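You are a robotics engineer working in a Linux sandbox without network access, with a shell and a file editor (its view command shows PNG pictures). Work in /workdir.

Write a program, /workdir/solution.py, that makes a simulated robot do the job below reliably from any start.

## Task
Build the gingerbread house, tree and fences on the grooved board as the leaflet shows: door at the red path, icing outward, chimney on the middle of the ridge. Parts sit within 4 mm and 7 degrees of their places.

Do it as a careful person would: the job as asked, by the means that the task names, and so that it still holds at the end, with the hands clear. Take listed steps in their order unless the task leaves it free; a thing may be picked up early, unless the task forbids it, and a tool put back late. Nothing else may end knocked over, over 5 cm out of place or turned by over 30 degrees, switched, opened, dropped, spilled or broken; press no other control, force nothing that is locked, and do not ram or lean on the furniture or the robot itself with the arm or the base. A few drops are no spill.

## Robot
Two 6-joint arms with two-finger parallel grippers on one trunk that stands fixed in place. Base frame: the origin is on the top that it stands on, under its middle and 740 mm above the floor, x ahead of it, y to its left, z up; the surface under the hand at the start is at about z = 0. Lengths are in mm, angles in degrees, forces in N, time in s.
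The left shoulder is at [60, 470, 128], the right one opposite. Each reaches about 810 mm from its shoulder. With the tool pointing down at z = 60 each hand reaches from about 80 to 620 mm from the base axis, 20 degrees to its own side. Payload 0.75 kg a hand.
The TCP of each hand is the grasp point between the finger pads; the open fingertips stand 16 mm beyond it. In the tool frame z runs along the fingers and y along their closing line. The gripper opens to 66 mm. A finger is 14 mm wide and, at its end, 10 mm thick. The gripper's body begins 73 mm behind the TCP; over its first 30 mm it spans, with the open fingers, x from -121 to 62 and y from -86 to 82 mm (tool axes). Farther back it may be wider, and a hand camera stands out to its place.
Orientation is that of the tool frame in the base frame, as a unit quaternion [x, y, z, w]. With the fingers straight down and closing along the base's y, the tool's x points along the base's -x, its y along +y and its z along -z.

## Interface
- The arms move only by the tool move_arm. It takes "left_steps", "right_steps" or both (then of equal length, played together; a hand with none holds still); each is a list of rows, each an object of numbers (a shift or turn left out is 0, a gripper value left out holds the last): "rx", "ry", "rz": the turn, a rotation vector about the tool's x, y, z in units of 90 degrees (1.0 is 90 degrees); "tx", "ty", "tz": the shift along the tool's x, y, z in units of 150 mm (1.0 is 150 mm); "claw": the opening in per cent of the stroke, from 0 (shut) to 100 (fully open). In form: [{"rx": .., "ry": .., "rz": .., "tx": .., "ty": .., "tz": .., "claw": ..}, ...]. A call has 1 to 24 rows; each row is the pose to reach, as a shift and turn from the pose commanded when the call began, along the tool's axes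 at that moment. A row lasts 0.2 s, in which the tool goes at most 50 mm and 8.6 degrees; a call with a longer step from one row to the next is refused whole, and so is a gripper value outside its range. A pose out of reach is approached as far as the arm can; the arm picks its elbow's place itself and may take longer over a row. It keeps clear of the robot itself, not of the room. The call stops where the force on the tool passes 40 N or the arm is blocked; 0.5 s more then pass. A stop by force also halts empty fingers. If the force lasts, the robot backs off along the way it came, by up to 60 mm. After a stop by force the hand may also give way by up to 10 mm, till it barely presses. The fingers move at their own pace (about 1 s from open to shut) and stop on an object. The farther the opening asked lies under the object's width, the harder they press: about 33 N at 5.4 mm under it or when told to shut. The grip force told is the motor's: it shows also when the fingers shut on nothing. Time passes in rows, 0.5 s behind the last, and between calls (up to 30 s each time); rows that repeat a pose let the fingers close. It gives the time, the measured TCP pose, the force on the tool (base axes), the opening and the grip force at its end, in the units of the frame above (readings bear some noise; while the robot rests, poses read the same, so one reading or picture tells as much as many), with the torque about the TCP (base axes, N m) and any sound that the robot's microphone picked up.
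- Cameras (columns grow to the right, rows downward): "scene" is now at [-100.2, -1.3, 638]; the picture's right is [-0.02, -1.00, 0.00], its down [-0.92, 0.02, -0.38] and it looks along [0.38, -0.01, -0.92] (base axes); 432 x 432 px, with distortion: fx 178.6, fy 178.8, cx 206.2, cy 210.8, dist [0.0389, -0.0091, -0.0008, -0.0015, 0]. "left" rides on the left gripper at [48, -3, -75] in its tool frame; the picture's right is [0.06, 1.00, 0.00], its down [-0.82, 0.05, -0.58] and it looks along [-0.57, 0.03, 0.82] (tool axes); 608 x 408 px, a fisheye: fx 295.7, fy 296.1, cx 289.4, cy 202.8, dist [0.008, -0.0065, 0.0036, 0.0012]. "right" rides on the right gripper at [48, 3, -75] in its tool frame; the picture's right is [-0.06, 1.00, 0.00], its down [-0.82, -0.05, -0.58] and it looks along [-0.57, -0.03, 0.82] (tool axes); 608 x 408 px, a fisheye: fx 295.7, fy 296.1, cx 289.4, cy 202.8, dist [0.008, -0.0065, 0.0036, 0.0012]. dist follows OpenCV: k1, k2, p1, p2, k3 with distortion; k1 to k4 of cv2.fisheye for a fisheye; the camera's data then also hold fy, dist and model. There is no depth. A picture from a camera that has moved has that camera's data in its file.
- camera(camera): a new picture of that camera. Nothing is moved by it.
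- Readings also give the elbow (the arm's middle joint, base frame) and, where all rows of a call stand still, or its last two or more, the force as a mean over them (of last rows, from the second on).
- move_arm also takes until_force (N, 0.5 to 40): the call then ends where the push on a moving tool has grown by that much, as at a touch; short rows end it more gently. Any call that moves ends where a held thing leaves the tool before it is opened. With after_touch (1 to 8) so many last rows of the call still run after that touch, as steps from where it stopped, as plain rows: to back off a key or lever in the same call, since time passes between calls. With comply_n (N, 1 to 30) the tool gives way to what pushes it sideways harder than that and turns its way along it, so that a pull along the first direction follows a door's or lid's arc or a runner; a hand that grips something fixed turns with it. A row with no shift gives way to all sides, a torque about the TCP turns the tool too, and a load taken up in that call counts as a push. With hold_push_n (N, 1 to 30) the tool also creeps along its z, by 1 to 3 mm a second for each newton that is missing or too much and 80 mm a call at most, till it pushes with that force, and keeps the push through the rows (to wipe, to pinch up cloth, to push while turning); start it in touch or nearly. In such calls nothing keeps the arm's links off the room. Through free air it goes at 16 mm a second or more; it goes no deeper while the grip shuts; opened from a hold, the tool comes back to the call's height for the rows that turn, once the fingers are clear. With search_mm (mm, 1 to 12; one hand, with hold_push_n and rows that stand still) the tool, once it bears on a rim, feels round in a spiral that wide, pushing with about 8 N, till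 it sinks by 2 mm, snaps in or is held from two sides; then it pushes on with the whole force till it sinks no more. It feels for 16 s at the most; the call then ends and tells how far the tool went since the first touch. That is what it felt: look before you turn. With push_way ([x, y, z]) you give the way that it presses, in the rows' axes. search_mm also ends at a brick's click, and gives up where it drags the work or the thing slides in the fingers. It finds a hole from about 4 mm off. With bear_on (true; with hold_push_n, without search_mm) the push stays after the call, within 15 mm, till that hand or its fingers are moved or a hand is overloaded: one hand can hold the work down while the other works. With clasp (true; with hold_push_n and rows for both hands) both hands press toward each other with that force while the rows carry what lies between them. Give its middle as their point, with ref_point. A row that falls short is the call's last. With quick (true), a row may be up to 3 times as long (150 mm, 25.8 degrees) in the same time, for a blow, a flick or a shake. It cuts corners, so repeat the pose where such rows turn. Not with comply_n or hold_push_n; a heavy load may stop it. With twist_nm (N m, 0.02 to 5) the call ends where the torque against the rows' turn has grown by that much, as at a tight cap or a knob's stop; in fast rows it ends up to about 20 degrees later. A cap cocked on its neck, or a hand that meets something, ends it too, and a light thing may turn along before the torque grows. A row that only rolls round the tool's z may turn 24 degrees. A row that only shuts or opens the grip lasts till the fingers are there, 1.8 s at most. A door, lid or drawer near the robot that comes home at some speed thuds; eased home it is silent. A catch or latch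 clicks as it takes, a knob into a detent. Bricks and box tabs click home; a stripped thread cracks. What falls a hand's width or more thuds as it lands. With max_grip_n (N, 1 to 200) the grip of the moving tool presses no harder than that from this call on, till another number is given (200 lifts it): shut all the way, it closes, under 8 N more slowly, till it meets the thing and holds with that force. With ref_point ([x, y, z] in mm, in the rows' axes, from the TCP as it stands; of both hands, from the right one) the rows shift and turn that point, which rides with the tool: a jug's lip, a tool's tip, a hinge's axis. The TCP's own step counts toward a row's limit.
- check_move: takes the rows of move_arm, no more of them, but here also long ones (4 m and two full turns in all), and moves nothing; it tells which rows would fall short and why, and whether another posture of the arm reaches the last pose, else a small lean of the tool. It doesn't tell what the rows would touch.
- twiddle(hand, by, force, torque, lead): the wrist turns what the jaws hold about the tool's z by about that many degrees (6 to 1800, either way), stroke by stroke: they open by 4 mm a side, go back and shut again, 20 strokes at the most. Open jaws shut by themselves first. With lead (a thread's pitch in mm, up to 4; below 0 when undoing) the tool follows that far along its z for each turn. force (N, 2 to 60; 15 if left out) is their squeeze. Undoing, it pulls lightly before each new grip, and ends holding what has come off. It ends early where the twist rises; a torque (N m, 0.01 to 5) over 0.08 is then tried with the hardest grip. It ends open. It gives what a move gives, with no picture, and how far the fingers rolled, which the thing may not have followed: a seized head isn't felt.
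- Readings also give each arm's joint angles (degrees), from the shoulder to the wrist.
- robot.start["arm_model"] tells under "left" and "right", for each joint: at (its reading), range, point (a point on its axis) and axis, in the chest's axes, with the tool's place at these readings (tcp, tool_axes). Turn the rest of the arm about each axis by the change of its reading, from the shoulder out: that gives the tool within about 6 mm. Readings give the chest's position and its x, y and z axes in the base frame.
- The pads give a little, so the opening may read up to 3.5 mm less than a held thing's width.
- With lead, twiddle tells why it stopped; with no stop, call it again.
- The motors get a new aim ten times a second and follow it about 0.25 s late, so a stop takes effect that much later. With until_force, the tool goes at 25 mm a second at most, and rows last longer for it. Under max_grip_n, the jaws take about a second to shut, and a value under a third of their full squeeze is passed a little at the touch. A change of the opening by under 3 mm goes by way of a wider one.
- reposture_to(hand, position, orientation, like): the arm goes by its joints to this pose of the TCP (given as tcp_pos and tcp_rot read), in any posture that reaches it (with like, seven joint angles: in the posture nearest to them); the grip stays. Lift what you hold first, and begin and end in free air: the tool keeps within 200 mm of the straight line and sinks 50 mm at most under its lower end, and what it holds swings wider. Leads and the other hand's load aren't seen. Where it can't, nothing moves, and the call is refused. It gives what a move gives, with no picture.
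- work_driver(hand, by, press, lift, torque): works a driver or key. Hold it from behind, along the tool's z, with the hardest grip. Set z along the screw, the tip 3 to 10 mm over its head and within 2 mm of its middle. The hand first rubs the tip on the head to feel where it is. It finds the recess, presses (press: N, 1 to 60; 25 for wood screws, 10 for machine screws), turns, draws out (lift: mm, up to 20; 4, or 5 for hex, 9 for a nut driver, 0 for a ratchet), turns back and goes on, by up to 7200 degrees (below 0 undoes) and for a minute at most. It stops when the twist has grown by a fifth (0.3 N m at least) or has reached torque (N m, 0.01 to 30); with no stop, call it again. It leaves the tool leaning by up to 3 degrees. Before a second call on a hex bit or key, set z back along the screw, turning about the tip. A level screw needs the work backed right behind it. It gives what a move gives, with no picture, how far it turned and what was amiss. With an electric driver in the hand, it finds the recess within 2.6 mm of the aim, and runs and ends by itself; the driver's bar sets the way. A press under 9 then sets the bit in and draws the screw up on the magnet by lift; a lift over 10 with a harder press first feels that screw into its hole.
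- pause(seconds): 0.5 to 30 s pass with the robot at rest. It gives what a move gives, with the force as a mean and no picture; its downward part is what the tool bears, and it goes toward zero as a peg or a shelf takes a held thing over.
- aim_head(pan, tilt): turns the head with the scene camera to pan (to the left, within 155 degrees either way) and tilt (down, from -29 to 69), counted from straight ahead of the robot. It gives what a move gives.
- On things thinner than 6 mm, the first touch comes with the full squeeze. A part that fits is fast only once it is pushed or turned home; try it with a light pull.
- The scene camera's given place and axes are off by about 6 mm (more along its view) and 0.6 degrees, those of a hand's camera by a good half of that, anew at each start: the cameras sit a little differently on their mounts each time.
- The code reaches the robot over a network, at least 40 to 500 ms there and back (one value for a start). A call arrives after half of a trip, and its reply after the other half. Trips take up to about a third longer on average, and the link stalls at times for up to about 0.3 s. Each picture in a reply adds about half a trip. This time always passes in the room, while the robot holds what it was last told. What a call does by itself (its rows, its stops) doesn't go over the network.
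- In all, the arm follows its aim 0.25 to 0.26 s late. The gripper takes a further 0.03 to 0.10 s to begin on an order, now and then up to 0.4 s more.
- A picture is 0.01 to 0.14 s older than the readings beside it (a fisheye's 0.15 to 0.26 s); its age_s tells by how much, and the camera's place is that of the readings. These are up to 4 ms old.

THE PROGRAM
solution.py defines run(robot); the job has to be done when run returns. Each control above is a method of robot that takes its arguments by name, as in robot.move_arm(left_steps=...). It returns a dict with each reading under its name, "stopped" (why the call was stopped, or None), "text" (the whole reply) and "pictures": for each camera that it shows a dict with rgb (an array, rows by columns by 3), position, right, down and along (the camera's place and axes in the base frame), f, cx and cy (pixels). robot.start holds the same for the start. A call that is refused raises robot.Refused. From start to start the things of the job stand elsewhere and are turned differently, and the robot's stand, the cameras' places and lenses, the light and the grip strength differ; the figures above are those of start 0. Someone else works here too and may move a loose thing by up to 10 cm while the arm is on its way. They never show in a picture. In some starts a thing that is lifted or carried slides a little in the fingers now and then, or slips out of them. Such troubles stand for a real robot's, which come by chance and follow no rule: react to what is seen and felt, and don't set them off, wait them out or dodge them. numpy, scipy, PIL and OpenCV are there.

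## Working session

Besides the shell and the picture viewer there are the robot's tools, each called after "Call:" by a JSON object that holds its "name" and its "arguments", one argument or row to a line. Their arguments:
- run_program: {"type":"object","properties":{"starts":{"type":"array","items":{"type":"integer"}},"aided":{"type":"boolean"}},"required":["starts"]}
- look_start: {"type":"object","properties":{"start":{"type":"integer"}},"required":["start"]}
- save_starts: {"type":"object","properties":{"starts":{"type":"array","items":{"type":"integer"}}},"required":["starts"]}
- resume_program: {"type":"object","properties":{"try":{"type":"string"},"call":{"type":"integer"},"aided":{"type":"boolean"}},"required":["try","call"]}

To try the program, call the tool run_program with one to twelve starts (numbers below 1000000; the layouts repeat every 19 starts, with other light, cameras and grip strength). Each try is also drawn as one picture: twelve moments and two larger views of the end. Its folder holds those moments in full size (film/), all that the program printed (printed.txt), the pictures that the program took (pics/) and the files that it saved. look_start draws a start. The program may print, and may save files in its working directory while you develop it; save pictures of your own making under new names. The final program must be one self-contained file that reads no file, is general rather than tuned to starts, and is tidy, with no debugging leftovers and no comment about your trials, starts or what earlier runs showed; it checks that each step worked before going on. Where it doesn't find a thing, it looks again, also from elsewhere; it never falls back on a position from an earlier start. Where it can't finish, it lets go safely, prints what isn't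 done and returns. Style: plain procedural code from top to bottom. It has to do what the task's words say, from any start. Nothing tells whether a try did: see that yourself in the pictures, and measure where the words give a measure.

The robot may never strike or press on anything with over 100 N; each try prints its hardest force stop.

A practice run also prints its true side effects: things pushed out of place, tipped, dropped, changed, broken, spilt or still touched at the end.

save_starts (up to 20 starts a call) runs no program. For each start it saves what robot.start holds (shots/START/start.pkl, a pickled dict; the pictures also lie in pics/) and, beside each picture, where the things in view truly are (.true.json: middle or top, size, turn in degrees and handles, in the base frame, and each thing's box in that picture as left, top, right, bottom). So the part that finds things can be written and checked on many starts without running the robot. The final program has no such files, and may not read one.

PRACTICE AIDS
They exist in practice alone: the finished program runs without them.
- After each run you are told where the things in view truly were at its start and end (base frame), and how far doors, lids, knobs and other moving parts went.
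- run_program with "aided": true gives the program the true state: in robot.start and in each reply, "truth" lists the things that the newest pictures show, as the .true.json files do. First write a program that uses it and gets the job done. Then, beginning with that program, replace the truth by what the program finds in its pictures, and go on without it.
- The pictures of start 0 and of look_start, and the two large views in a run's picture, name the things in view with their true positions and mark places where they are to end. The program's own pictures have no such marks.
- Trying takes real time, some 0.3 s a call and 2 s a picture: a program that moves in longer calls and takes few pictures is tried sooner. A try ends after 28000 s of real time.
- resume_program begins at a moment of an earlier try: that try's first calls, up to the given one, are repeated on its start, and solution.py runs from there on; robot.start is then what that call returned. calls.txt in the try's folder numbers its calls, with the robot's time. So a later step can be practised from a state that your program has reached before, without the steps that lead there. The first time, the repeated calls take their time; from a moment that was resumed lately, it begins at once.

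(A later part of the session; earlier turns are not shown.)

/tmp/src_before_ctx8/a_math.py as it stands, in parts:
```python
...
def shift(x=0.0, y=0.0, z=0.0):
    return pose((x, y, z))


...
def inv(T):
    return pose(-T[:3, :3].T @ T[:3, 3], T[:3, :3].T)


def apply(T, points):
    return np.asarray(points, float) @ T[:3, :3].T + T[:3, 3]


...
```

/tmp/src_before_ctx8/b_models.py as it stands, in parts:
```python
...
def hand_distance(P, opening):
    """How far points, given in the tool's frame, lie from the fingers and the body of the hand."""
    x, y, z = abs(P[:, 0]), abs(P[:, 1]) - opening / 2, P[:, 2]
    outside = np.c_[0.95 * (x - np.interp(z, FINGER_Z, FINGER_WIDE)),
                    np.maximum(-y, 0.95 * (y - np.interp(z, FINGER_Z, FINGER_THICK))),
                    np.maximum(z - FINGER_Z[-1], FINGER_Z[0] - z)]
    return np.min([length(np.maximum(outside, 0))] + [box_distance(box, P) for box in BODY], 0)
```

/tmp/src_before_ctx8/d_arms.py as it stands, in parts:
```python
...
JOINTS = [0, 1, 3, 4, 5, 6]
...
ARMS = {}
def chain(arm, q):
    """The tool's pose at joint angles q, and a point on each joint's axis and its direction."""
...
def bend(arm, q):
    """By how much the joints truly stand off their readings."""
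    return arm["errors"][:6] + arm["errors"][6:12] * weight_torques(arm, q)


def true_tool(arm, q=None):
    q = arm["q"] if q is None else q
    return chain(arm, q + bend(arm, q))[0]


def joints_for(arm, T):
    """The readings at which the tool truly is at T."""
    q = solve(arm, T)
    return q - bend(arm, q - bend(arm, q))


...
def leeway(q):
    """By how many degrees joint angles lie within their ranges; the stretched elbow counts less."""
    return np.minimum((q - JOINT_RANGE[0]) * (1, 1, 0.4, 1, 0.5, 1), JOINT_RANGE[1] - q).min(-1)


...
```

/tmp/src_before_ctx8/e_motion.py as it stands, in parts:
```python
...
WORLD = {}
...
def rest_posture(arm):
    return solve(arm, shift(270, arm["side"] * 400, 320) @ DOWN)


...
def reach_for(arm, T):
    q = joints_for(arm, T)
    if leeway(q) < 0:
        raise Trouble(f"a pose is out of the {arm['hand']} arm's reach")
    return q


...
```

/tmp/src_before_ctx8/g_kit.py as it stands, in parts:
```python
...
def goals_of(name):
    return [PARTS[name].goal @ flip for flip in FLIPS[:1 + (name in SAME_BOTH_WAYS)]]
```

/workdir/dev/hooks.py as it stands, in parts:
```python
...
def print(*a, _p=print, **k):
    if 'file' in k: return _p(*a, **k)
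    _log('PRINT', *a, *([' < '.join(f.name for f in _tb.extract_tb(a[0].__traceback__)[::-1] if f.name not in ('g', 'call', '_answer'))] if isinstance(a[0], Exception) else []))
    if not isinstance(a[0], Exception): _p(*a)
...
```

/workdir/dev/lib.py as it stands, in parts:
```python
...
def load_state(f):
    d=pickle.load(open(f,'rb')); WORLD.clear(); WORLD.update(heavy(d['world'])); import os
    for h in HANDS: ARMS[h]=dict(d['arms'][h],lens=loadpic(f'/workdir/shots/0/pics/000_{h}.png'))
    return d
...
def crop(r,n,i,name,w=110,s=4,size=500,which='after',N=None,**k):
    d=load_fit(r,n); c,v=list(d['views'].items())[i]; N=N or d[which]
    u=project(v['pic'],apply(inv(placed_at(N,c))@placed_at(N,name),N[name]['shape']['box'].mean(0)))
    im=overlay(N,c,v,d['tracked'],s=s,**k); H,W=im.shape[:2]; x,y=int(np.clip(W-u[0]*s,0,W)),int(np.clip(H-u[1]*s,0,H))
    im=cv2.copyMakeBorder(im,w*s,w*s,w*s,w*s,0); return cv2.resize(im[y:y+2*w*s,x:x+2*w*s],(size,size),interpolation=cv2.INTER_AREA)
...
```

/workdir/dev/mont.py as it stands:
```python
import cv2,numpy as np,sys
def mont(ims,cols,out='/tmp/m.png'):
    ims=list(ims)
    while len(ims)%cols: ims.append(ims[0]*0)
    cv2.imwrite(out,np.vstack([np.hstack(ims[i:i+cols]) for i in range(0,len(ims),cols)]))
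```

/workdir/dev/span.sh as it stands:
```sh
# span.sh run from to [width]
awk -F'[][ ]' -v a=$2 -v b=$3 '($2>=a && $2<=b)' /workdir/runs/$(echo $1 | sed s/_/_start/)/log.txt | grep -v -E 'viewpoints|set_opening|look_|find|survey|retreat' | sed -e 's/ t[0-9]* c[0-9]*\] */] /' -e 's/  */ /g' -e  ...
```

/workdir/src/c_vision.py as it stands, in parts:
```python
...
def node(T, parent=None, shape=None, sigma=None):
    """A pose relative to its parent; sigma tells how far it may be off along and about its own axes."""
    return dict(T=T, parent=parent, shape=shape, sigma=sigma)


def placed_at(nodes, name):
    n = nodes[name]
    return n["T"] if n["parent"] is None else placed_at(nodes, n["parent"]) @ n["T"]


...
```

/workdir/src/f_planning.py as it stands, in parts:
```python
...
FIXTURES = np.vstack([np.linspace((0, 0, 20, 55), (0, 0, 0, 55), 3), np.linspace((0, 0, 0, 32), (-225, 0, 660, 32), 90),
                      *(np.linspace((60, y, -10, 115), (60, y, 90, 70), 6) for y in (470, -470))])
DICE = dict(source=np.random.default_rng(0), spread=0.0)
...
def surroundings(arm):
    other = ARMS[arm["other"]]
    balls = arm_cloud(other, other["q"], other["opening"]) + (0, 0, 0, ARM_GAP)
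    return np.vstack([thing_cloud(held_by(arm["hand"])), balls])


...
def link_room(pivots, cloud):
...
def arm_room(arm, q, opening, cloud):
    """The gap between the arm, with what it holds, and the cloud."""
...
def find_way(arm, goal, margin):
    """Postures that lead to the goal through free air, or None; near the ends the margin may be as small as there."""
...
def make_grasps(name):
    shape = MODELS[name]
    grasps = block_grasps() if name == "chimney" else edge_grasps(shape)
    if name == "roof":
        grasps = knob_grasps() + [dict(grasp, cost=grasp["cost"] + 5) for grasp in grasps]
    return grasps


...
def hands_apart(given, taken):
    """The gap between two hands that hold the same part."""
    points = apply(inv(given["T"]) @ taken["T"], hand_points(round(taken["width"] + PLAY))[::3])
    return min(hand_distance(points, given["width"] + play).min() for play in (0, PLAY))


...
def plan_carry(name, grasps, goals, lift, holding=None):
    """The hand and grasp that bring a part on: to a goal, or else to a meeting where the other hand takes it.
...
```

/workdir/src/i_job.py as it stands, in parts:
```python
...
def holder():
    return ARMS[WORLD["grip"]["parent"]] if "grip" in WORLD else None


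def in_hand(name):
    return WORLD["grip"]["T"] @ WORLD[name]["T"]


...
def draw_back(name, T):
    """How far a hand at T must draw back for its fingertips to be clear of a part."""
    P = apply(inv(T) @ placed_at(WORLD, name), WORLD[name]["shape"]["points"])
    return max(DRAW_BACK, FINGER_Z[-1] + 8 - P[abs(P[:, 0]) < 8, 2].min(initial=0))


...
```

```bash
cd /workdir; python3 dev/check.py 026 | cut -c1-200; grep -h "PRINT\|STOPPED\|TEXT" runs/026*/log.txt | grep -v "All parts" | cut -c1-200 | head -40; sh dev/span.sh 026_120 150 215 200 | head -60
```

```text
026_start113 [561 t1439 c312] 1.7/0 1.4/0 1.8/0 1.1/0 1.1/1 1.2/1 2.8/0 0.9/0 0.9/1 1.4/0 0.9/0 troubles 0
026_start115 [776 t1728 c436] 0.7/0 1.3/1 0.6/1 0.4/1 2.0/1 1.3/1 1.4/1 0.7/1 1.5/1 1.0/0 1.2/1 troubles 5
026_start117 [530 t1118 c247] 1.0/1 1.2/0 0.7/1 1.8/1 0.8/1 1.8/1 1.5/1 1.5/1 0.6/1 1.1/1 1.1/0 troubles 0
026_start118 [573 t1291 c305] 1.0/0 0.6/0 0.7/0 0.8/1 1.4/1 0.7/1 0.8/0 1.0/0 1.0/1 1.1/0 1.0/0 troubles 1
026_start120 [211 t524 c131] 0.7/0 0.8/0 - - - - - - - - - troubles 7
026_start121 [201 t602 c149] 0.7/0 1.4/0 - - - - - - - - - troubles 7
026_start125 [537 t1295 c286] 0.6/0 0.7/0 0.6/0 0.9/0 0.6/1 2.9/1 0.3/0 0.9/0 0.9/2 1.4/0 0.7/0 troubles 0
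026_start126 [603 t1427 c266] 0.9/0 1.1/0 1.1/0 1.0/1 1.8/1 1.4/1 1.4/0 1.0/1 1.0/1 1.4/0 1.8/0 troubles 0
[161 t433 c135] PRINT there is no free way for the right arm travel < grip < hand_over < carry_on < carry_on < build_in < persist
[250 t635 c180] PRINT there is no free way for the right arm travel < grip < hand_over < carry_on < carry_on < build_in < persist
[269 t686 c194] PRINT there is no free way for the right arm travel < grip < hand_over < carry_on < carry_on < build_in < persist
[289 t740 c209] PRINT there is no free way for the right arm travel < grip < hand_over < carry_on < carry_on < build_in < persist
[474 t1057 c274] PRINT the second roof does not go into its place place < carry_on < carry_on < build_in < persist
[484 t1064 c246] TEXT ["right hand out of reach, approached as far as the arm can: row 5 (row 5: the arm would meet the robot's body; short by 11.0 mm and 0.0 degrees)"]
[484 t1064 c246] PRINT the right arm was stopped: out of reach send < follow < slide < grip < pick < carry_on < carry_on < build_in < persist
[200 t515 c131] TEXT ["right hand out of reach, approached as far as the arm can: row 3 (row 3: the arm would meet the robot's body; short by 5.0 mm and 0.0 degrees)"]
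[200 t515 c131] PRINT the right arm was stopped: out of reach send < follow < slide < retreat < hand_over < carry_on < carry_on < build_in < persist
[202 t516 c131] TEXT ["right hand out of reach, approached as far as the arm can: row 1 (row 1: the arm would meet the robot's body; short by 6.0 mm and 1.0 degrees)"]
[202 t516 c131] PRINT the right arm was stopped: out of reach send < follow < slide < retreat < clear_hands < recover < persist
[204 t518 c131] TEXT ["right hand out of reach, approached as far as the arm can: row 1 (row 1: the arm would meet the robot's body; short by 7.0 mm and 1.0 degrees)"]
[204 t518 c131] PRINT the right arm was stopped: out of reach send < follow < slide < retreat < clear_hands < recover < persist
[206 t520 c131] TEXT ["right hand out of reach, approached as far as the arm can: row 1 (row 1: the arm would meet the robot's body; short by 7.0 mm and 1.0 degrees)"]
[206 t520 c131] PRINT the right arm was stopped: out of reach send < follow < slide < retreat < clear_hands < recover < persist
[208 t522 c131] TEXT ["right hand out of reach, approached as far as the arm can: row 1 (row 1: the arm would meet the robot's body; short by 7.0 mm and 1.0 degrees)"]
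[208 t522 c131] PRINT the right arm was stopped: out of reach send < follow < slide < retreat < clear_hands < recover < persist
[210 t523 c131] TEXT ["right hand out of reach, approached as far as the arm can: row 1 (row 1: the arm would meet the robot's body; short by 7.0 mm and 1.0 degrees)"]
[210 t523 c131] PRINT the right arm was stopped: out of reach send < follow < slide < retreat < clear_hands < recover < persist
[210 t523 c131] PRINT giving up after 6 attempts persist < run
[211 t524 c131] TEXT ["right hand out of reach, approached as far as the arm can: row 1 (row 1: the arm would meet the robot's body; short by 6.0 mm and 1.0 degrees)"]
[211 t524 c131] PRINT Not done: first wall, second wall, first roof, second roof, chimney, lower tree, upper tree, first fence, second fence
[190 t590 c149] TEXT ["right hand out of reach, approached as far as the arm can: row 2 (row 2: the arm would meet the robot's body; short by 5.0 mm and 0.0 degrees)"]
[190 t590 c149] PRINT the right arm was stopped: out of reach send < follow < slide < retreat < hand_over < carry_on < carry_on < build_in < persist
[192 t592 c149] TEXT ["right hand out of reach, approached as far as the arm can: row 1 (row 1: the arm would meet the robot's body; short by 5.0 mm and 1.0 degrees)"]
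[192 t592 c149] PRINT the right arm was stopped: out of reach send < follow < slide < retreat < clear_hands < recover < persist
[194 t594 c149] TEXT ["right hand out of reach, approached as far as the arm can: row 1 (row 1: the arm would meet the robot's body; short by 7.0 mm and 1.0 degrees)"]
[194 t594 c149] PRINT the right arm was stopped: out of reach send < follow < slide < retreat < clear_hands < recover < persist
[196 t596 c149] TEXT ["right hand out of reach, approached as far as the arm can: row 1 (row 1: the arm would meet the robot's body; short by 7.0 mm and 1.0 degrees)"]
[196 t596 c149] PRINT the right arm was stopped: out of reach send < follow < slide < retreat < clear_hands < recover < persist
[198 t599 c149] TEXT ["right hand out of reach, approached as far as the arm can: row 1 (row 1: the arm would meet the robot's body; short by 7.0 mm and 1.0 degrees)"]
[198 t599 c149] PRINT the right arm was stopped: out of reach send < follow < slide < retreat < clear_hands < recover < persist
[200 t601 c149] TEXT ["right hand out of reach, approached as far as the arm can: row 1 (row 1: the arm would meet the robot's body; short by 7.0 mm and 1.0 degrees)"]
[200 t601 c149] PRINT the right arm was stopped: out of reach send < follow < slide < retreat < clear_hands < recover < persist
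[200 t601 c149] PRINT giving up after 6 attempts persist < run
[201 t602 c149] TEXT ["right hand out of reach, approached as far as the arm can: row 1 (row 1: the arm would meet the robot's body; short by 7.0 mm and 1.0 degrees)"]
[201 t602 c149] PRINT Not done: first wall, second wall, first roof, second roof, chimney, lower tree, upper tree, first fence, second fence
[154] fit#34 OK x1 l fiwa 101/102 wara 102/102 sewa 36/36 | wall rack spot[ 2.7 1.5 -1.1 0.1 -0.1 0.1] first wall[ 0.2 -0. -0. 0.2 0. 0.1]
[156] fit#35 OK x1 l fiwa 92/98 wara 49/49 sewa 41/44 | wall rack spot[-0.1 -0.1 -1.3 0.1 -0.1 -0. ] first wall[-0.1 -0. -0.1 0.1 -0. -0.1]
[159] settle 0.7 in 2
[161] plan_carry first wall -> left cost 5.7 relay tcp [-8.9 0. 35. ] z [-0.2 0. -1. ]
[161] hand_over left first wall
[162] check_grip left first wall
[167] fit#36 OK x1 r+l fiwa 105/111 |  grip[ 0.9 -0. 1.2 0. 0.1 0. ]
[172] fit#37 OK x1 r fiwa 40/44 |  grip[ 1.7 0. 0.7 -0.1 2.4 -0.1]
[173] settle 1.3 in 1
[175] let_go left first wall
[180] plan_carry first wall -> right cost 5.3 relay tcp [33.5 0. 5.8] z [-1. 0. -0.]
[180] hand_over right first wall
[183] check_grip right first wall
[187] fit#38 OK x1 l+r fiwa 107/111 |  grip[-0.2 0.1 -4.4 -0.2 -2. -0. ]
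[192] fit#39 OK x1 l fiwa 43/46 |  grip[-0.4 -0.3 -1.1 0.5 0.4 -0.2]
[193] settle 1.3 in 1
[195] settle 0.5 in 1
[196] let_go right first wall
[200] TEXT ["right hand out of reach, approached as far as the arm can: row 3 (row 3: the arm would meet the robot's body; short by 5.0 mm and 0.0 degrees)"]
[200] recover first wall
[202] TEXT ["right hand out of reach, approached as far as the arm can: row 1 (row 1: the arm would meet the robot's body; short by 6.0 mm and 1.0 degrees)"]
[202] recover first wall
[204] TEXT ["right hand out of reach, approached as far as the arm can: row 1 (row 1: the arm would meet the robot's body; short by 7.0 mm and 1.0 degrees)"]
[204] recover first wall
[206] TEXT ["right hand out of reach, approached as far as the arm can: row 1 (row 1: the arm would meet the robot's body; short by 7.0 mm and 1.0 degrees)"]
[206] recover first wall
[208] TEXT ["right hand out of reach, approached as far as the arm can: row 1 (row 1: the arm would meet the robot's body; short by 7.0 mm and 1.0 degrees)"]
[208] recover first wall
[210] TEXT ["right hand out of reach, approached as far as the arm can: row 1 (row 1: the arm would meet the robot's body; short by 7.0 mm and 1.0 degrees)"]
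[210] PRINT giving up after 6 attempts persist < run
[210] give_up 
[211] TEXT ["right hand out of reach, approached as far as the arm can: row 1 (row 1: the arm would meet the robot's body; short by 6.0 mm and 1.0 degrees)"]
[211] PRINT Not done: first wall, second wall, first roof, second roof, chimney, lower tree, upper tree, first fence, second fence
[211] END [ 1.1 0.2 0.9 -4.2 2.8 -3.2] [-0.5 -0.1 0.2 2. 2. 0.7]
```

```bash
cd /workdir; rm -f /tmp/m.png; cat > /tmp/t.py <<'E'
exec(open('/workdir/dev/lib.py').read())
for f in sorted(glob.glob('runs/*/text*.pkl')):
    d=pickle.load(open(f,'rb')); rep=d['rep']
    t=[l for l in rep['text'].split('\n') if 'reach' in l]
    if not t: continue
    h=t[0].split()[0]; arm=d['arms'][h]; q=np.array(rep[h+'_joint angles'])[JOINTS]; T,p,a=chain(arm,q)
    o=d['arms'][arm['other']]; To,po,_=chain(o,o['q'])
    print(f[5:],h,q.round(),'tcp',T[:3,3].round(),'z',T[:3,2].round(1),'x',T[:3,0].round(1),'wrist',p[4].round(),'other',To[:3,3].round(),t[0][-62:-24])
E
python3 /tmp/t.py | cut -c1-250; python3 - <<'E'
import cv2,glob,numpy as np
a=cv2.imread(sorted(glob.glob('/workdir/runs/026_start120/film/*'))[-1]); print(sorted(glob.glob('/workdir/runs/026_start120/film/*'))[-4:])
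f=sorted(glob.glob('/workdir/runs/026_start120/pics/*scene.png'))[-1]; print(f)
cv2.imwrite('/tmp/m.png',cv2.resize(cv2.imread(f),None,fx=2,fy=2,interpolation=cv2.INTER_CUBIC))
E
```

```text
026_start118/text0484.pkl right [ 39. -28. 150.  -5.  64. -44.] tcp [ 181. -389.   63.] z [-0.  -0.1 -1. ] x [-0.1 -1.   0.1] wrist [ 188. -365.  261.] other [269. 400. 319.] would meet the robot's body; short by 
026_start120/text0200.pkl right [ 107.   16.  104. -104.   90.  -20.] tcp [125. -12. 295.] z [0.9 0.4 0.2] x [ 0.1 -0.7  0.8] wrist [-54. -89. 253.] other [260.   7. 346.]  would meet the robot's body; short by
026_start120/text0202.pkl right [ 107.   16.  104. -104.   90.  -20.] tcp [125. -12. 294.] z [0.9 0.4 0.2] x [ 0.1 -0.6  0.8] wrist [-54. -88. 252.] other [259.   7. 346.]  would meet the robot's body; short by
026_start120/text0204.pkl right [ 107.   16.  104. -104.   90.  -20.] tcp [125. -12. 293.] z [0.9 0.4 0.2] x [ 0.1 -0.6  0.8] wrist [-54. -88. 252.] other [259.   7. 347.]  would meet the robot's body; short by
026_start120/text0206.pkl right [ 107.   16.  104. -104.   90.  -20.] tcp [125. -12. 293.] z [0.9 0.4 0.2] x [ 0.1 -0.6  0.8] wrist [-54. -89. 251.] other [259.   7. 347.]  would meet the robot's body; short by
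026_start120/text0208.pkl right [ 107.   16.  104. -104.   90.  -20.] tcp [125. -12. 293.] z [0.9 0.4 0.2] x [ 0.1 -0.6  0.8] wrist [-54. -89. 251.] other [259.   7. 347.]  would meet the robot's body; short by
026_start120/text0210.pkl right [ 107.   16.  104. -104.   90.  -20.] tcp [125. -12. 293.] z [0.9 0.4 0.2] x [ 0.1 -0.6  0.8] wrist [-54. -89. 251.] other [259.   7. 347.]  would meet the robot's body; short by
026_start120/text0211.pkl right [ 107.   16.  104. -104.   90.  -20.] tcp [125. -12. 293.] z [0.9 0.4 0.2] x [ 0.1 -0.6  0.8] wrist [-54. -89. 251.] other [259.   7. 347.]  would meet the robot's body; short by
026_start121/text0190.pkl right [ 108.   15.  105. -103.   93.  -20.] tcp [122. -24. 296.] z [0.9 0.4 0.2] x [ 0.1 -0.7  0.8] wrist [-60. -94. 252.] other [263.  10. 344.]  would meet the robot's body; short by
026_start121/text0192.pkl right [ 108.   15.  105. -103.   93.  -20.] tcp [122. -24. 296.] z [0.9 0.4 0.2] x [ 0.1 -0.7  0.8] wrist [-60. -95. 252.] other [262.  10. 346.]  would meet the robot's body; short by
026_start121/text0194.pkl right [ 108.   15.  105. -103.   94.  -20.] tcp [122. -24. 295.] z [0.9 0.4 0.2] x [ 0.1 -0.7  0.8] wrist [-60. -95. 251.] other [262.  10. 346.]  would meet the robot's body; short by
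026_start121/text0196.pkl right [ 108.   15.  105. -103.   94.  -20.] tcp [122. -24. 295.] z [0.9 0.4 0.2] x [ 0.1 -0.7  0.8] wrist [-60. -95. 251.] other [262.  10. 346.]  would meet the robot's body; short by
026_start121/text0198.pkl right [ 108.   15.  106. -103.   94.  -20.] tcp [122. -24. 295.] z [0.9 0.4 0.2] x [ 0.1 -0.7  0.8] wrist [-60. -95. 250.] other [262.  10. 346.]  would meet the robot's body; short by
026_start121/text0200.pkl right [ 108.   15.  106. -103.   94.  -20.] tcp [122. -24. 295.] z [0.9 0.4 0.2] x [ 0.1 -0.7  0.8] wrist [-60. -95. 250.] other [262.  10. 346.]  would meet the robot's body; short by
026_start121/text0201.pkl right [ 108.   15.  106. -103.   94.  -20.] tcp [122. -25. 294.] z [0.9 0.4 0.2] x [ 0.1 -0.7  0.8] wrist [-60. -95. 250.] other [262.  10. 346.]  would meet the robot's body; short by
['/workdir/runs/026_start120/film/08_310s.png', '/workdir/runs/026_start120/film/09_387s.png', '/workdir/runs/026_start120/film/10_458s.png', '/workdir/runs/026_start120/film/11_524s.png']
/workdir/runs/026_start120/pics/247_scene.png
```

View /tmp/m.png

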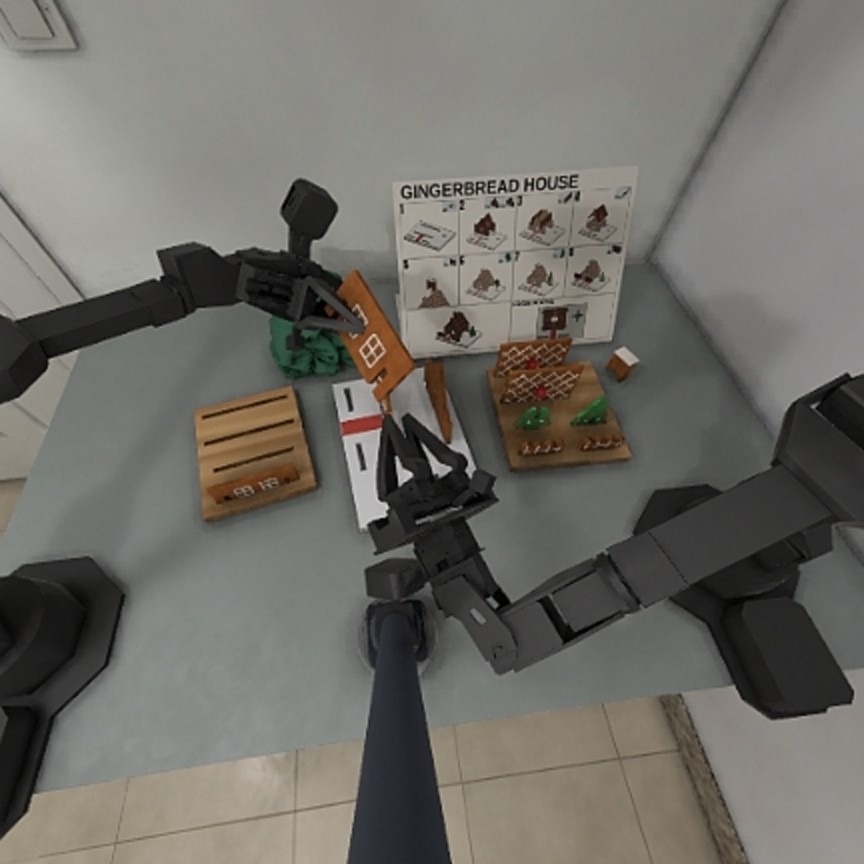

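```bash
cd /workdir; cat > /tmp/t.py <<'E'
exec(open('/workdir/dev/lib.py').read())
for f in ['runs/026_start118/text0484.pkl','runs/026_start120/text0200.pkl','runs/026_start121/text0190.pkl']:
    d=pickle.load(open(f,'rb')); rep=d['rep']; h='right'; arm=d['arms'][h]; q=np.array(rep[h+'_joint angles'])[JOINTS]
    for T,p,_ in (chain(arm,q),chain(arm,q+bend(arm,q))):
        r=hand_distance(apply(inv(T),FIXTURES[:,:3]),26)-FIXTURES[:,3]
        print(f[5:],r.min().round(1),FIXTURES[r.argmin()],apply(inv(T),FIXTURES[r.argmin(),:3]),'shoulder',hand_distance(apply(inv(T),[arm['shoulder']]),26),'link',link_room(p,FIXTURES).round())
E
python3 /tmp/t.py; sh dev/span.sh 026_118 476 500 160 | grep -v "fit#"; sh dev/span.sh 026_115 150 300 170 | grep "plan_carry\|PRINT\|hand_over" | cut -c1-130;  sh dev/span.sh 026_115 425 510 170 | grep "plan_carry\|PRINT\|sink\|mispl"
```

```text
026_start118/text0484.pkl 17.2 [  60. -470.  -10.  115.] [ 81.07 112.02  86.58] shoulder [84.33] link 23.0
026_start118/text0484.pkl 16.8 [  60. -470.  -10.  115.] [ 67.38 121.37  86.31] shoulder [80.86] link 24.0
026_start120/text0200.pkl 6.9 [-55.62   0.   163.15  32.  ] [-125.5    -2.28 -185.64] shoulder [364.9] link 17.0
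026_start120/text0200.pkl 10.8 [-83.43   0.   244.72  32.  ] [ -69.11  -65.07 -201.8 ] shoulder [358.24] link 18.0
026_start121/text0190.pkl 3.8 [-58.15   0.   170.56  32.  ] [-123.07  -11.75 -182.73] shoulder [355.23] link 21.0
026_start121/text0190.pkl 5.3 [-55.62   0.   163.15  32.  ] [-128.89   -3.71 -183.47] shoulder [352.63] link 20.0
[476] misplacement first fence 0.6 mm 0.3 deg [ 0.3 0.6 -0. 0.2 0.2 -0. ] drift [0. 0. 0.]
[476] plan_carry second fence -> right cost 6.4 goal tcp [27.5 0. 42.7] z [ 0.2 0. -1. ]
[476] pick right second fence
[484] TEXT ["right hand out of reach, approached as far as the arm can: row 5 (row 5: the arm would meet the robot's body; short by 11.0 mm and 0.0 degrees)"]
[484] TROUBLE in pick right second fence : the right arm was stopped: out of reach
[484] PRINT the right arm was stopped: out of reach send < follow < slide < grip < pick < carry_on < carry_on < build_in < persist
[484] recover second fence
[489] unseat second fence
[496] check_on second fence
[498] misplacement second fence 368.3 mm 3.9 deg [361.7 69.2 -3.3 -0.2 0.1 3.9] drift [0. 0. 0.]
[498] plan_carry second fence -> right cost 6.7 relay tcp [-26.3 0. 39.5] z [ 0.3 0. -0.9]
[498] pick right second fence
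[153] plan_carry first wall -> left cost 4.8 relay tcp [-43.7 0. 38.3] z [ 0.9 0. -0.5]
[153] hand_over left first wall
[161] TROUBLE in hand_over left first wall : there is no free way for the right arm
[161] PRINT there is no free way for the right arm travel < grip < hand_over < carry_on < carry_on < build_in < persist
[174] plan_carry first wall -> left cost 5.2 relay tcp [-42.3 -0.2 37. ] z [ 0.9 -0. -0.5]
[174] hand_over left first wall
[194] plan_carry first wall -> right cost 1.2 goal tcp [-0.3 0. 34.7] z [-0. 0. -1.]
[232] plan_carry second wall -> left cost 5.6 relay tcp [43.1 0. 38.7] z [-0.9 0. -0.5]
[241] plan_carry second wall -> left cost 4.7 relay tcp [43.7 0. 38. ] z [-0.9 0. -0.5]
[241] hand_over left second wall
[250] TROUBLE in hand_over left second wall : there is no free way for the right arm
[250] PRINT there is no free way for the right arm travel < grip < hand_over < carry_on < carry_on < build_in < persist
[263] plan_carry second wall -> left cost 4.9 relay tcp [41.7 0.3 36.6] z [-0.9 0. -0.5]
[263] hand_over left second wall
[269] TROUBLE in hand_over left second wall : there is no free way for the right arm
[269] PRINT there is no free way for the right arm travel < grip < hand_over < carry_on < carry_on < build_in < persist
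[282] plan_carry second wall -> left cost 5.0 relay tcp [42.1 0.4 36.8] z [-0.9 0. -0.5]
[282] hand_over left second wall
[289] TROUBLE in hand_over left second wall : there is no free way for the right arm
[289] PRINT there is no free way for the right arm travel < grip < hand_over < carry_on < carry_on < build_in < persist
[426] sink right second roof -> True [ 1.7 3.2 2.9 -0.1 0.6 -0.2] rocks 0
[428] misplacement second roof 6.8 mm 0.5 deg [ 3. 5. 3. -0.1 0.3 -0.3] drift [ 0.4 0.6 -0.2]
[441] sink right second roof -> True [ 1.2 2.6 2.9 -0.8 0.8 0.2] rocks 0
[443] misplacement second roof 5.5 mm 0.7 deg [ 1.7 3.2 3.4 -0.7 0.2 0. ] drift [ 1.7 1.3 -0.7]
[454] sink right second roof -> True [ 3.5 3.6 3.2 -0.1 0.5 -0.2] rocks 0
[456] misplacement second roof 7.3 mm 0.4 deg [ 4.6 4.4 3.1 -0.2 0.2 -0.3] drift [ 1. 0.8 -0.4]
[469] sink right second roof -> True [ 2. 2.7 3. -0.8 0.7 0.2] rocks 0
[471] misplacement second roof 5.6 mm 0.8 deg [ 2.4 2.8 3.6 -0.8 0. 0.1] drift [ 2. 1.3 -0.7]
[474] PRINT the second roof does not go into its place place < carry_on < carry_on < build_in < persist
[487] plan_carry second roof -> right cost 1.5 goal tcp [ 0.2 -17.8 53.7] z [-0. 0.3 -0.9]
[500] sink right second roof -> True [-0.1 0.1 0.6 0.1 0.1 0.1] rocks 0
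[502] misplacement second roof 1.1 mm 0.1 deg [0.1 0. 1.1 0.1 0. 0. ] drift [ 1.4 0.8 -0.2]
[507] misplacement second roof 0.9 mm 1.2 deg [ 0. 0.6 0.9 0.3 0. -1.2] drift [ 1.3 0.7 -0.4]
```

```bash
cd /workdir; sh dev/span.sh 026_115 402 503 250 | grep "fit#\|viewpoints\|watch" | cut -c1-230
```

```text
[403] fit#76 OK x1 r sero 111/116 rora 41/41 lotr 0/0 uptr 0/0 fife 0/0 sefe 0/0 | roof rack spot[ 1.3 -0.9 -1.9 -0.4 0.3 -0.3] second roof[ 0.1 0.1 -0.4 0.1 -0. 0. ]
[406] fit#77 OK x1 r sero 39/44 rora 56/56 lotr 0/0 uptr 0/0 fife 0/0 sefe 0/0 | roof rack spot[-0.8 0.8 -2.1 -0.2 0.4 -0. ] second roof[-0.1 0.2 -0.3 0.3 -0. 0. ]
[413] watch_place right second roof -> 2
[415] fit#78 OK x1 r+l sero 147/164 bo 265/287 doga 35/36 wiga 21/21 fiwa 40/53 sewa 67/69 firo 68/104 |   grip[-0.3 0.3 -0.6 0.4 0.7 -0. ]
[418] fit#79 OK x1 r+l sero 159/169 bo 179/190 doga 16/22 wiga 16/23 fiwa 0/0 sewa 86/96 firo 0/0 |   grip[-0.1 -0.3 0.1 -0.3 0. -0.1]
[423] fit#80 OK x1 r+l sero 122/131 bo 163/180 doga 12/19 wiga 14/20 fiwa 0/0 sewa 46/51 firo 0/0 |   grip[ 0.1 -0. 0.1 -0. -0.1 0. ]
[428] fit#81 OK x2 r+l sero 115/128 bo 169/192 doga 3/26 wiga 13/22 fiwa 0/0 sewa 43/48 firo 11/11 |   grip[ 0.1 0.1 0. 0.2 -0.1 0. ]
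[431] fit#82 OK x1 r+l sero 157/170 bo 156/190 doga 16/24 wiga 16/22 fiwa 0/0 sewa 89/94 firo 0/0 |   grip[ 0.1 0. -0.2 0. -0. 0. ]
[435] fit#83 OK x1 r+l sero 121/135 bo 166/179 doga 15/20 wiga 13/20 fiwa 0/0 sewa 48/53 firo 0/0 |   grip[ 0. 0.1 0.2 0.1 -0.1 0. ]
[443] fit#84 OK x1 r+l sero 117/130 bo 163/186 doga 14/22 wiga 13/21 fiwa 0/0 sewa 45/48 firo 9/9 |   grip[ 0.1 0.1 -0.1 0.6 -0.1 -0. ]
[446] fit#85 OK x1 r+l sero 153/170 bo 164/185 doga 16/23 wiga 15/22 fiwa 0/0 sewa 88/96 firo 0/0 |   grip[-0.1 -0.1 -0.2 -0.1 0.1 0. ]
[451] fit#86 OK x1 r+l sero 115/130 bo 157/172 doga 13/19 wiga 13/20 fiwa 0/0 sewa 46/49 firo 0/0 |   grip[ 0. 0.1 0.1 0.2 -0. -0. ]
[456] fit#87 OK x1 r+l sero 116/123 bo 171/194 doga 3/28 wiga 13/21 fiwa 0/0 sewa 45/50 firo 12/12 |   grip[-0. 0.1 0. 0.2 0. 0. ]
[459] fit#88 OK x1 r+l sero 146/159 bo 184/196 doga 18/23 wiga 17/22 fiwa 30/30 sewa 67/69 firo 0/0 |   grip[ 0.1 0. -0.2 0. -0.1 -0. ]
[464] fit#89 OK x1 r+l sero 122/134 bo 166/179 doga 12/19 wiga 13/21 fiwa 0/0 sewa 46/50 firo 0/0 |   grip[-0.1 0. 0.1 0. 0.1 -0. ]
[467] fit#90 OK x1 r+l sero 121/130 bo 154/169 doga 13/18 wiga 13/19 fiwa 0/0 sewa 46/49 firo 0/0 |   grip[-0. 0.1 0. 0.2 0. -0. ]
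[471] fit#91 OK x1 r+l sero 112/126 bo 171/187 doga 12/23 wiga 13/21 fiwa 0/0 sewa 44/49 firo 10/10 |   grip[-0. 0.1 -0. 0.5 -0.1 -0.2]
[474] fit#92 OK x1 r+l sero 159/169 bo 167/185 doga 16/23 wiga 15/22 fiwa 0/0 sewa 89/96 firo 0/0 |   grip[-0. -0.1 -0.1 -0.1 -0.1 -0. ]
[485] fit#93 OK x1 l+r sero 146/176 |  grip[ 0. -0.3 -0. -0.1 0.1 -0.4]
[487] fit#94 OK x1 l bo 136/156 doga 27/28 wiga 42/44 fiwa 29/31 sewa 44/46 firo 48/54 | 
[491] watch_place right second roof -> 2
[493] fit#95 OK x1 r+l sero 129/150 bo 222/240 doga 30/30 wiga 16/16 fiwa 9/18 sewa 32/38 firo 76/101 |   grip[-0.1 -0. -0.1 -0. 0.2 -0.2]
[496] fit#96 OK x1 r+l sero 134/151 bo 177/196 doga 18/18 wiga 16/16 fiwa 4/6 sewa 32/38 firo 0/0 |   grip[-0.1 0. 0.1 -0.1 0.1 0. ]
[499] fit#97 OK x1 r+l sero 126/137 bo 166/183 doga 14/14 wiga 14/14 fiwa 0/0 sewa 25/25 firo 0/0 |   grip[ 0. -0. -0.1 0. 0. -0.1]
[502] fit#98 OK x1 r+l sero 108/122 bo 165/183 doga 15/15 wiga 15/15 fiwa 0/0 sewa 23/23 firo 11/15 |   grip[-0. 0.1 0.1 0.1 -0. 0. ]
```

```bash
cd /workdir; cat > /tmp/t.py <<'E'
exec(open('/workdir/dev/lib.py').read())
for c,name in ((153,'first wall'),(241,'second wall'),(263,'second wall'),(282,'second wall'),(174,'first wall')):
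    load_state('runs/026_start115/state%04d.pkl'%c); DICE['spread']=0
    arm=holder(); goals=goals_of(name)
    p=plan_carry(name,make_grasps('wall'),[placed_at(WORLD,'board')@g for g in goals],96,(arm['hand'],dict(T=inv(in_hand(name)),width=7,cost=0,least=.5)))
    tk=ARMS[arm['other']]; tk['q']=rest_posture(tk); WORLD[tk['hand']]=node(true_tool(tk))
    arm['q']=reach_for(arm,p['meeting']@inv(in_hand(name))); WORLD[arm['hand']]=node(true_tool(arm))
    T=placed_at(WORLD,name)@p['taken']['T']; b=draw_back(name,T); cl=surroundings(tk)
    print(c,p['taken']['T'][:3,3],p['taken']['T'][:3,2],'apart %.1f back %.0f'%(hands_apart(p['grasp'],p['taken']),b),[ (k,round(arm_room(tk,joints_for(tk,T@shift(z=-k)),26,cl)),round(leeway(joints_for(tk,T@shift(z=-k))))) for k in (0,20,38,b,b+30,b+60)], [find_way(tk,joints_for(tk,T@shift(z=-b)),m) is not None for m in (22,11)])
E
python3 /tmp/t.py | sed 's/np.float64//g'
```

```text
153 [-0.    0.   35.41] [ 0.  0. -1.] apart 14.1 back 44 [(0, 2, 25), (20, 6, 24), (38, -2, 23), ((44.394943109987366), -7, 23), ((74.39494310998737), -12, 20), ((104.39494310998737), -1, 17)] [False, False]
241 [-0.    0.   35.41] [ 0.  0. -1.] apart 14.2 back 44 [(0, 2, 25), (20, 5, 24), (38, -3, 23), ((44.394943109987324), -7, 23), ((74.39494310998732), -12, 20), ((104.39494310998732), -1, 17)] [False, False]
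263 [-0.    0.   35.41] [ 0.  0. -1.] apart 13.7 back 44 [(0, 1, 25), (20, 3, 24), (38, -5, 23), ((44.394943109987324), -9, 23), ((74.39494310998732), -12, 20), ((104.39494310998732), -1, 17)] [False, False]
282 [-0.    0.   35.41] [ 0.  0. -1.] apart 14.1 back 44 [(0, 2, 25), (20, 4, 24), (38, -4, 23), ((44.39494310998734), -9, 23), ((74.39494310998734), -12, 20), ((104.39494310998734), -1, 17)] [False, False]
174 [-0.    0.   35.41] [ 0.  0. -1.] apart 13.9 back 44 [(0, 2, 25), (20, 4, 24), (38, -4, 23), ((44.3949431099874), -9, 23), ((74.3949431099874), -12, 20), ((104.3949431099874), -1, 17)] [False, False]
```

```bash
cd /workdir; rm -f /tmp/m.png; grep "fit#\(80\|81\|82\|84\|87\|91\|95\|98\) " runs/026_start115/log.txt | cut -d'|' -f2 | cut -c1-200; cat > /tmp/t.py <<'E'
exec(open('/workdir/dev/lib.py').read())
r='runs/026_start115'
mont([crop(r,n,i,'second roof',w=130,s=3,size=600,allpts=True) for n in (81,98) for i in (0,1)],2)
for c,tr in pickle.load(open(r+'/truths.pkl','rb')):
    if c in (422,423,427,428,442,443,455,456,501,502,507): print(c,[(t['name'].split()[-1],t['centre'],t.get('yaw'),t.get('tilt')) for t in tr if any(w in t['name'] for w in('gable','board','panel'))])
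E
python3 /tmp/t.py
```

```text
 board spot[-1.1 -0.2  0.5  0.1 -0.1 -0. ] left[ 1.  -0.3  0.2 -0.1  0.1  0. ] grip[ 0.1 -0.   0.1 -0.  -0.1  0. ]
 board spot[-0.9 -0.2  0.5  0.2 -0.2 -0. ] left[ 0.6 -0.1 -0.1 -0.1  0.1 -0.1] grip[ 0.1  0.1  0.   0.2 -0.1  0. ]
 board spot[2.6 0.5 0.5 0.5 0.1 0. ] left[-0.7 -0.9  0.   0.   0.  -0. ] grip[ 0.1  0.  -0.2  0.  -0.   0. ]
 board spot[-0.5 -0.2  0.6  0.3 -0.1 -0.1] left[ 0.3  0.1  0.3 -0.1  0.1 -0. ] grip[ 0.1  0.1 -0.1  0.6 -0.1 -0. ]
 board spot[-0.3  0.2  0.5  0.3 -0.  -0. ] left[-0.1  0.4 -0.2  0.   0.   0. ] grip[-0.   0.1  0.   0.2  0.   0. ]
 board spot[-0.4  0.4  0.2  0.3 -0.   0. ] left[ 0.6  0.   0.1 -0.1 -0.1  0.1] grip[-0.   0.1 -0.   0.5 -0.1 -0.2]
 board spot[ 0.8 -1.4 -0.9  0.2  0.2  0.2] left[ 1.4 -1.3  1.7 -0.1  0.1  0.3] grip[-0.1 -0.  -0.1 -0.   0.2 -0.2]
 board spot[-0.2 -0.  -0.4  0.4  0.   0. ] left[ 0.4  0.3  0.1  0.  -0.  -0.1] grip[-0.   0.1  0.1  0.1 -0.   0. ]
422 [('board', [282.0, -43.0, 10.0], -170.0, 0), ('door', [318.0, -16.0, 76.0], -170.0, 0), ('window', [334.0, -105.0, 76.0], 10.0, 0), ('panel', [366.0, -53.0, 114.0], 100.0, 52), ('panel', [282.0, -70.0, 121.0], -80.0, 52)]
423 [('board', [282.0, -43.0, 10.0], -170.0, 0), ('door', [318.0, -16.0, 76.0], -170.0, 0), ('window', [334.0, -105.0, 76.0], 10.0, 0), ('panel', [366.0, -53.0, 114.0], 100.0, 52), ('panel', [282.0, -70.0, 121.0], -80.0, 52)]
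427 [('board', [282.0, -43.0, 10.0], -170.0, 0), ('door', [318.0, -17.0, 76.0], -170.0, 0), ('window', [333.0, -106.0, 76.0], 10.0, 1), ('panel', [366.0, -53.0, 114.0], 99.0, 51), ('panel', [286.0, -71.0, 114.0], -81.0, 52)]
428 [('board', [282.0, -43.0, 10.0], -170.0, 0), ('door', [318.0, -17.0, 76.0], -170.0, 0), ('window', [333.0, -106.0, 76.0], 10.0, 1), ('panel', [366.0, -53.0, 114.0], 99.0, 51), ('panel', [286.0, -71.0, 114.0], -81.0, 52)]
442 [('board', [282.0, -43.0, 10.0], -170.0, 0), ('door', [318.0, -16.0, 76.0], -170.0, 0), ('window', [333.0, -106.0, 76.0], 10.0, 1), ('panel', [366.0, -53.0, 114.0], 99.0, 51), ('panel', [285.0, -71.0, 114.0], -81.0, 51)]
443 [('board', [282.0, -43.0, 10.0], -170.0, 0), ('door', [318.0, -17.0, 76.0], -170.0, 0), ('window', [333.0, -106.0, 76.0], 10.0, 1), ('panel', [366.0, -53.0, 114.0], 99.0, 51), ('panel', [285.0, -71.0, 114.0], -81.0, 51)]
455 [('board', [282.0, -43.0, 10.0], -170.0, 0), ('door', [318.0, -17.0, 76.0], -170.0, 1), ('window', [333.0, -107.0, 76.0], 10.0, 1), ('panel', [365.0, -53.0, 114.0], 99.0, 51), ('panel', [286.0, -74.0, 114.0], -81.0, 52)]
456 [('board', [282.0, -43.0, 10.0], -170.0, 0), ('door', [318.0, -17.0, 76.0], -170.0, 1), ('window', [333.0, -107.0, 76.0], 10.0, 1), ('panel', [365.0, -53.0, 114.0], 99.0, 51), ('panel', [286.0, -74.0, 114.0], -81.0, 52)]
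501 [('board', [282.0, -43.0, 10.0], -170.0, 0), ('door', [318.0, -17.0, 76.0], -170.0, 0), ('window', [333.0, -106.0, 76.0], 10.0, 1), ('panel', [365.0, -53.0, 114.0], 99.0, 52), ('panel', [285.0, -70.0, 114.0], -80.0, 52)]
502 [('board', [282.0, -43.0, 10.0], -170.0, 0), ('door', [318.0, -17.0, 76.0], -170.0, 0), ('window', [333.0, -106.0, 76.0], 10.0, 1), ('panel', [365.0, -53.0, 114.0], 99.0, 52), ('panel', [285.0, -70.0, 114.0], -80.0, 52)]
507 [('board', [282.0, -43.0, 10.0], -170.0, 0), ('door', [318.0, -17.0, 76.0], -170.0, 0), ('window', [333.0, -106.0, 76.0], 10.0, 1), ('panel', [365.0, -53.0, 114.0], 99.0, 52), ('panel', [285.0, -70.0, 114.0], -81.0, 52)]
```

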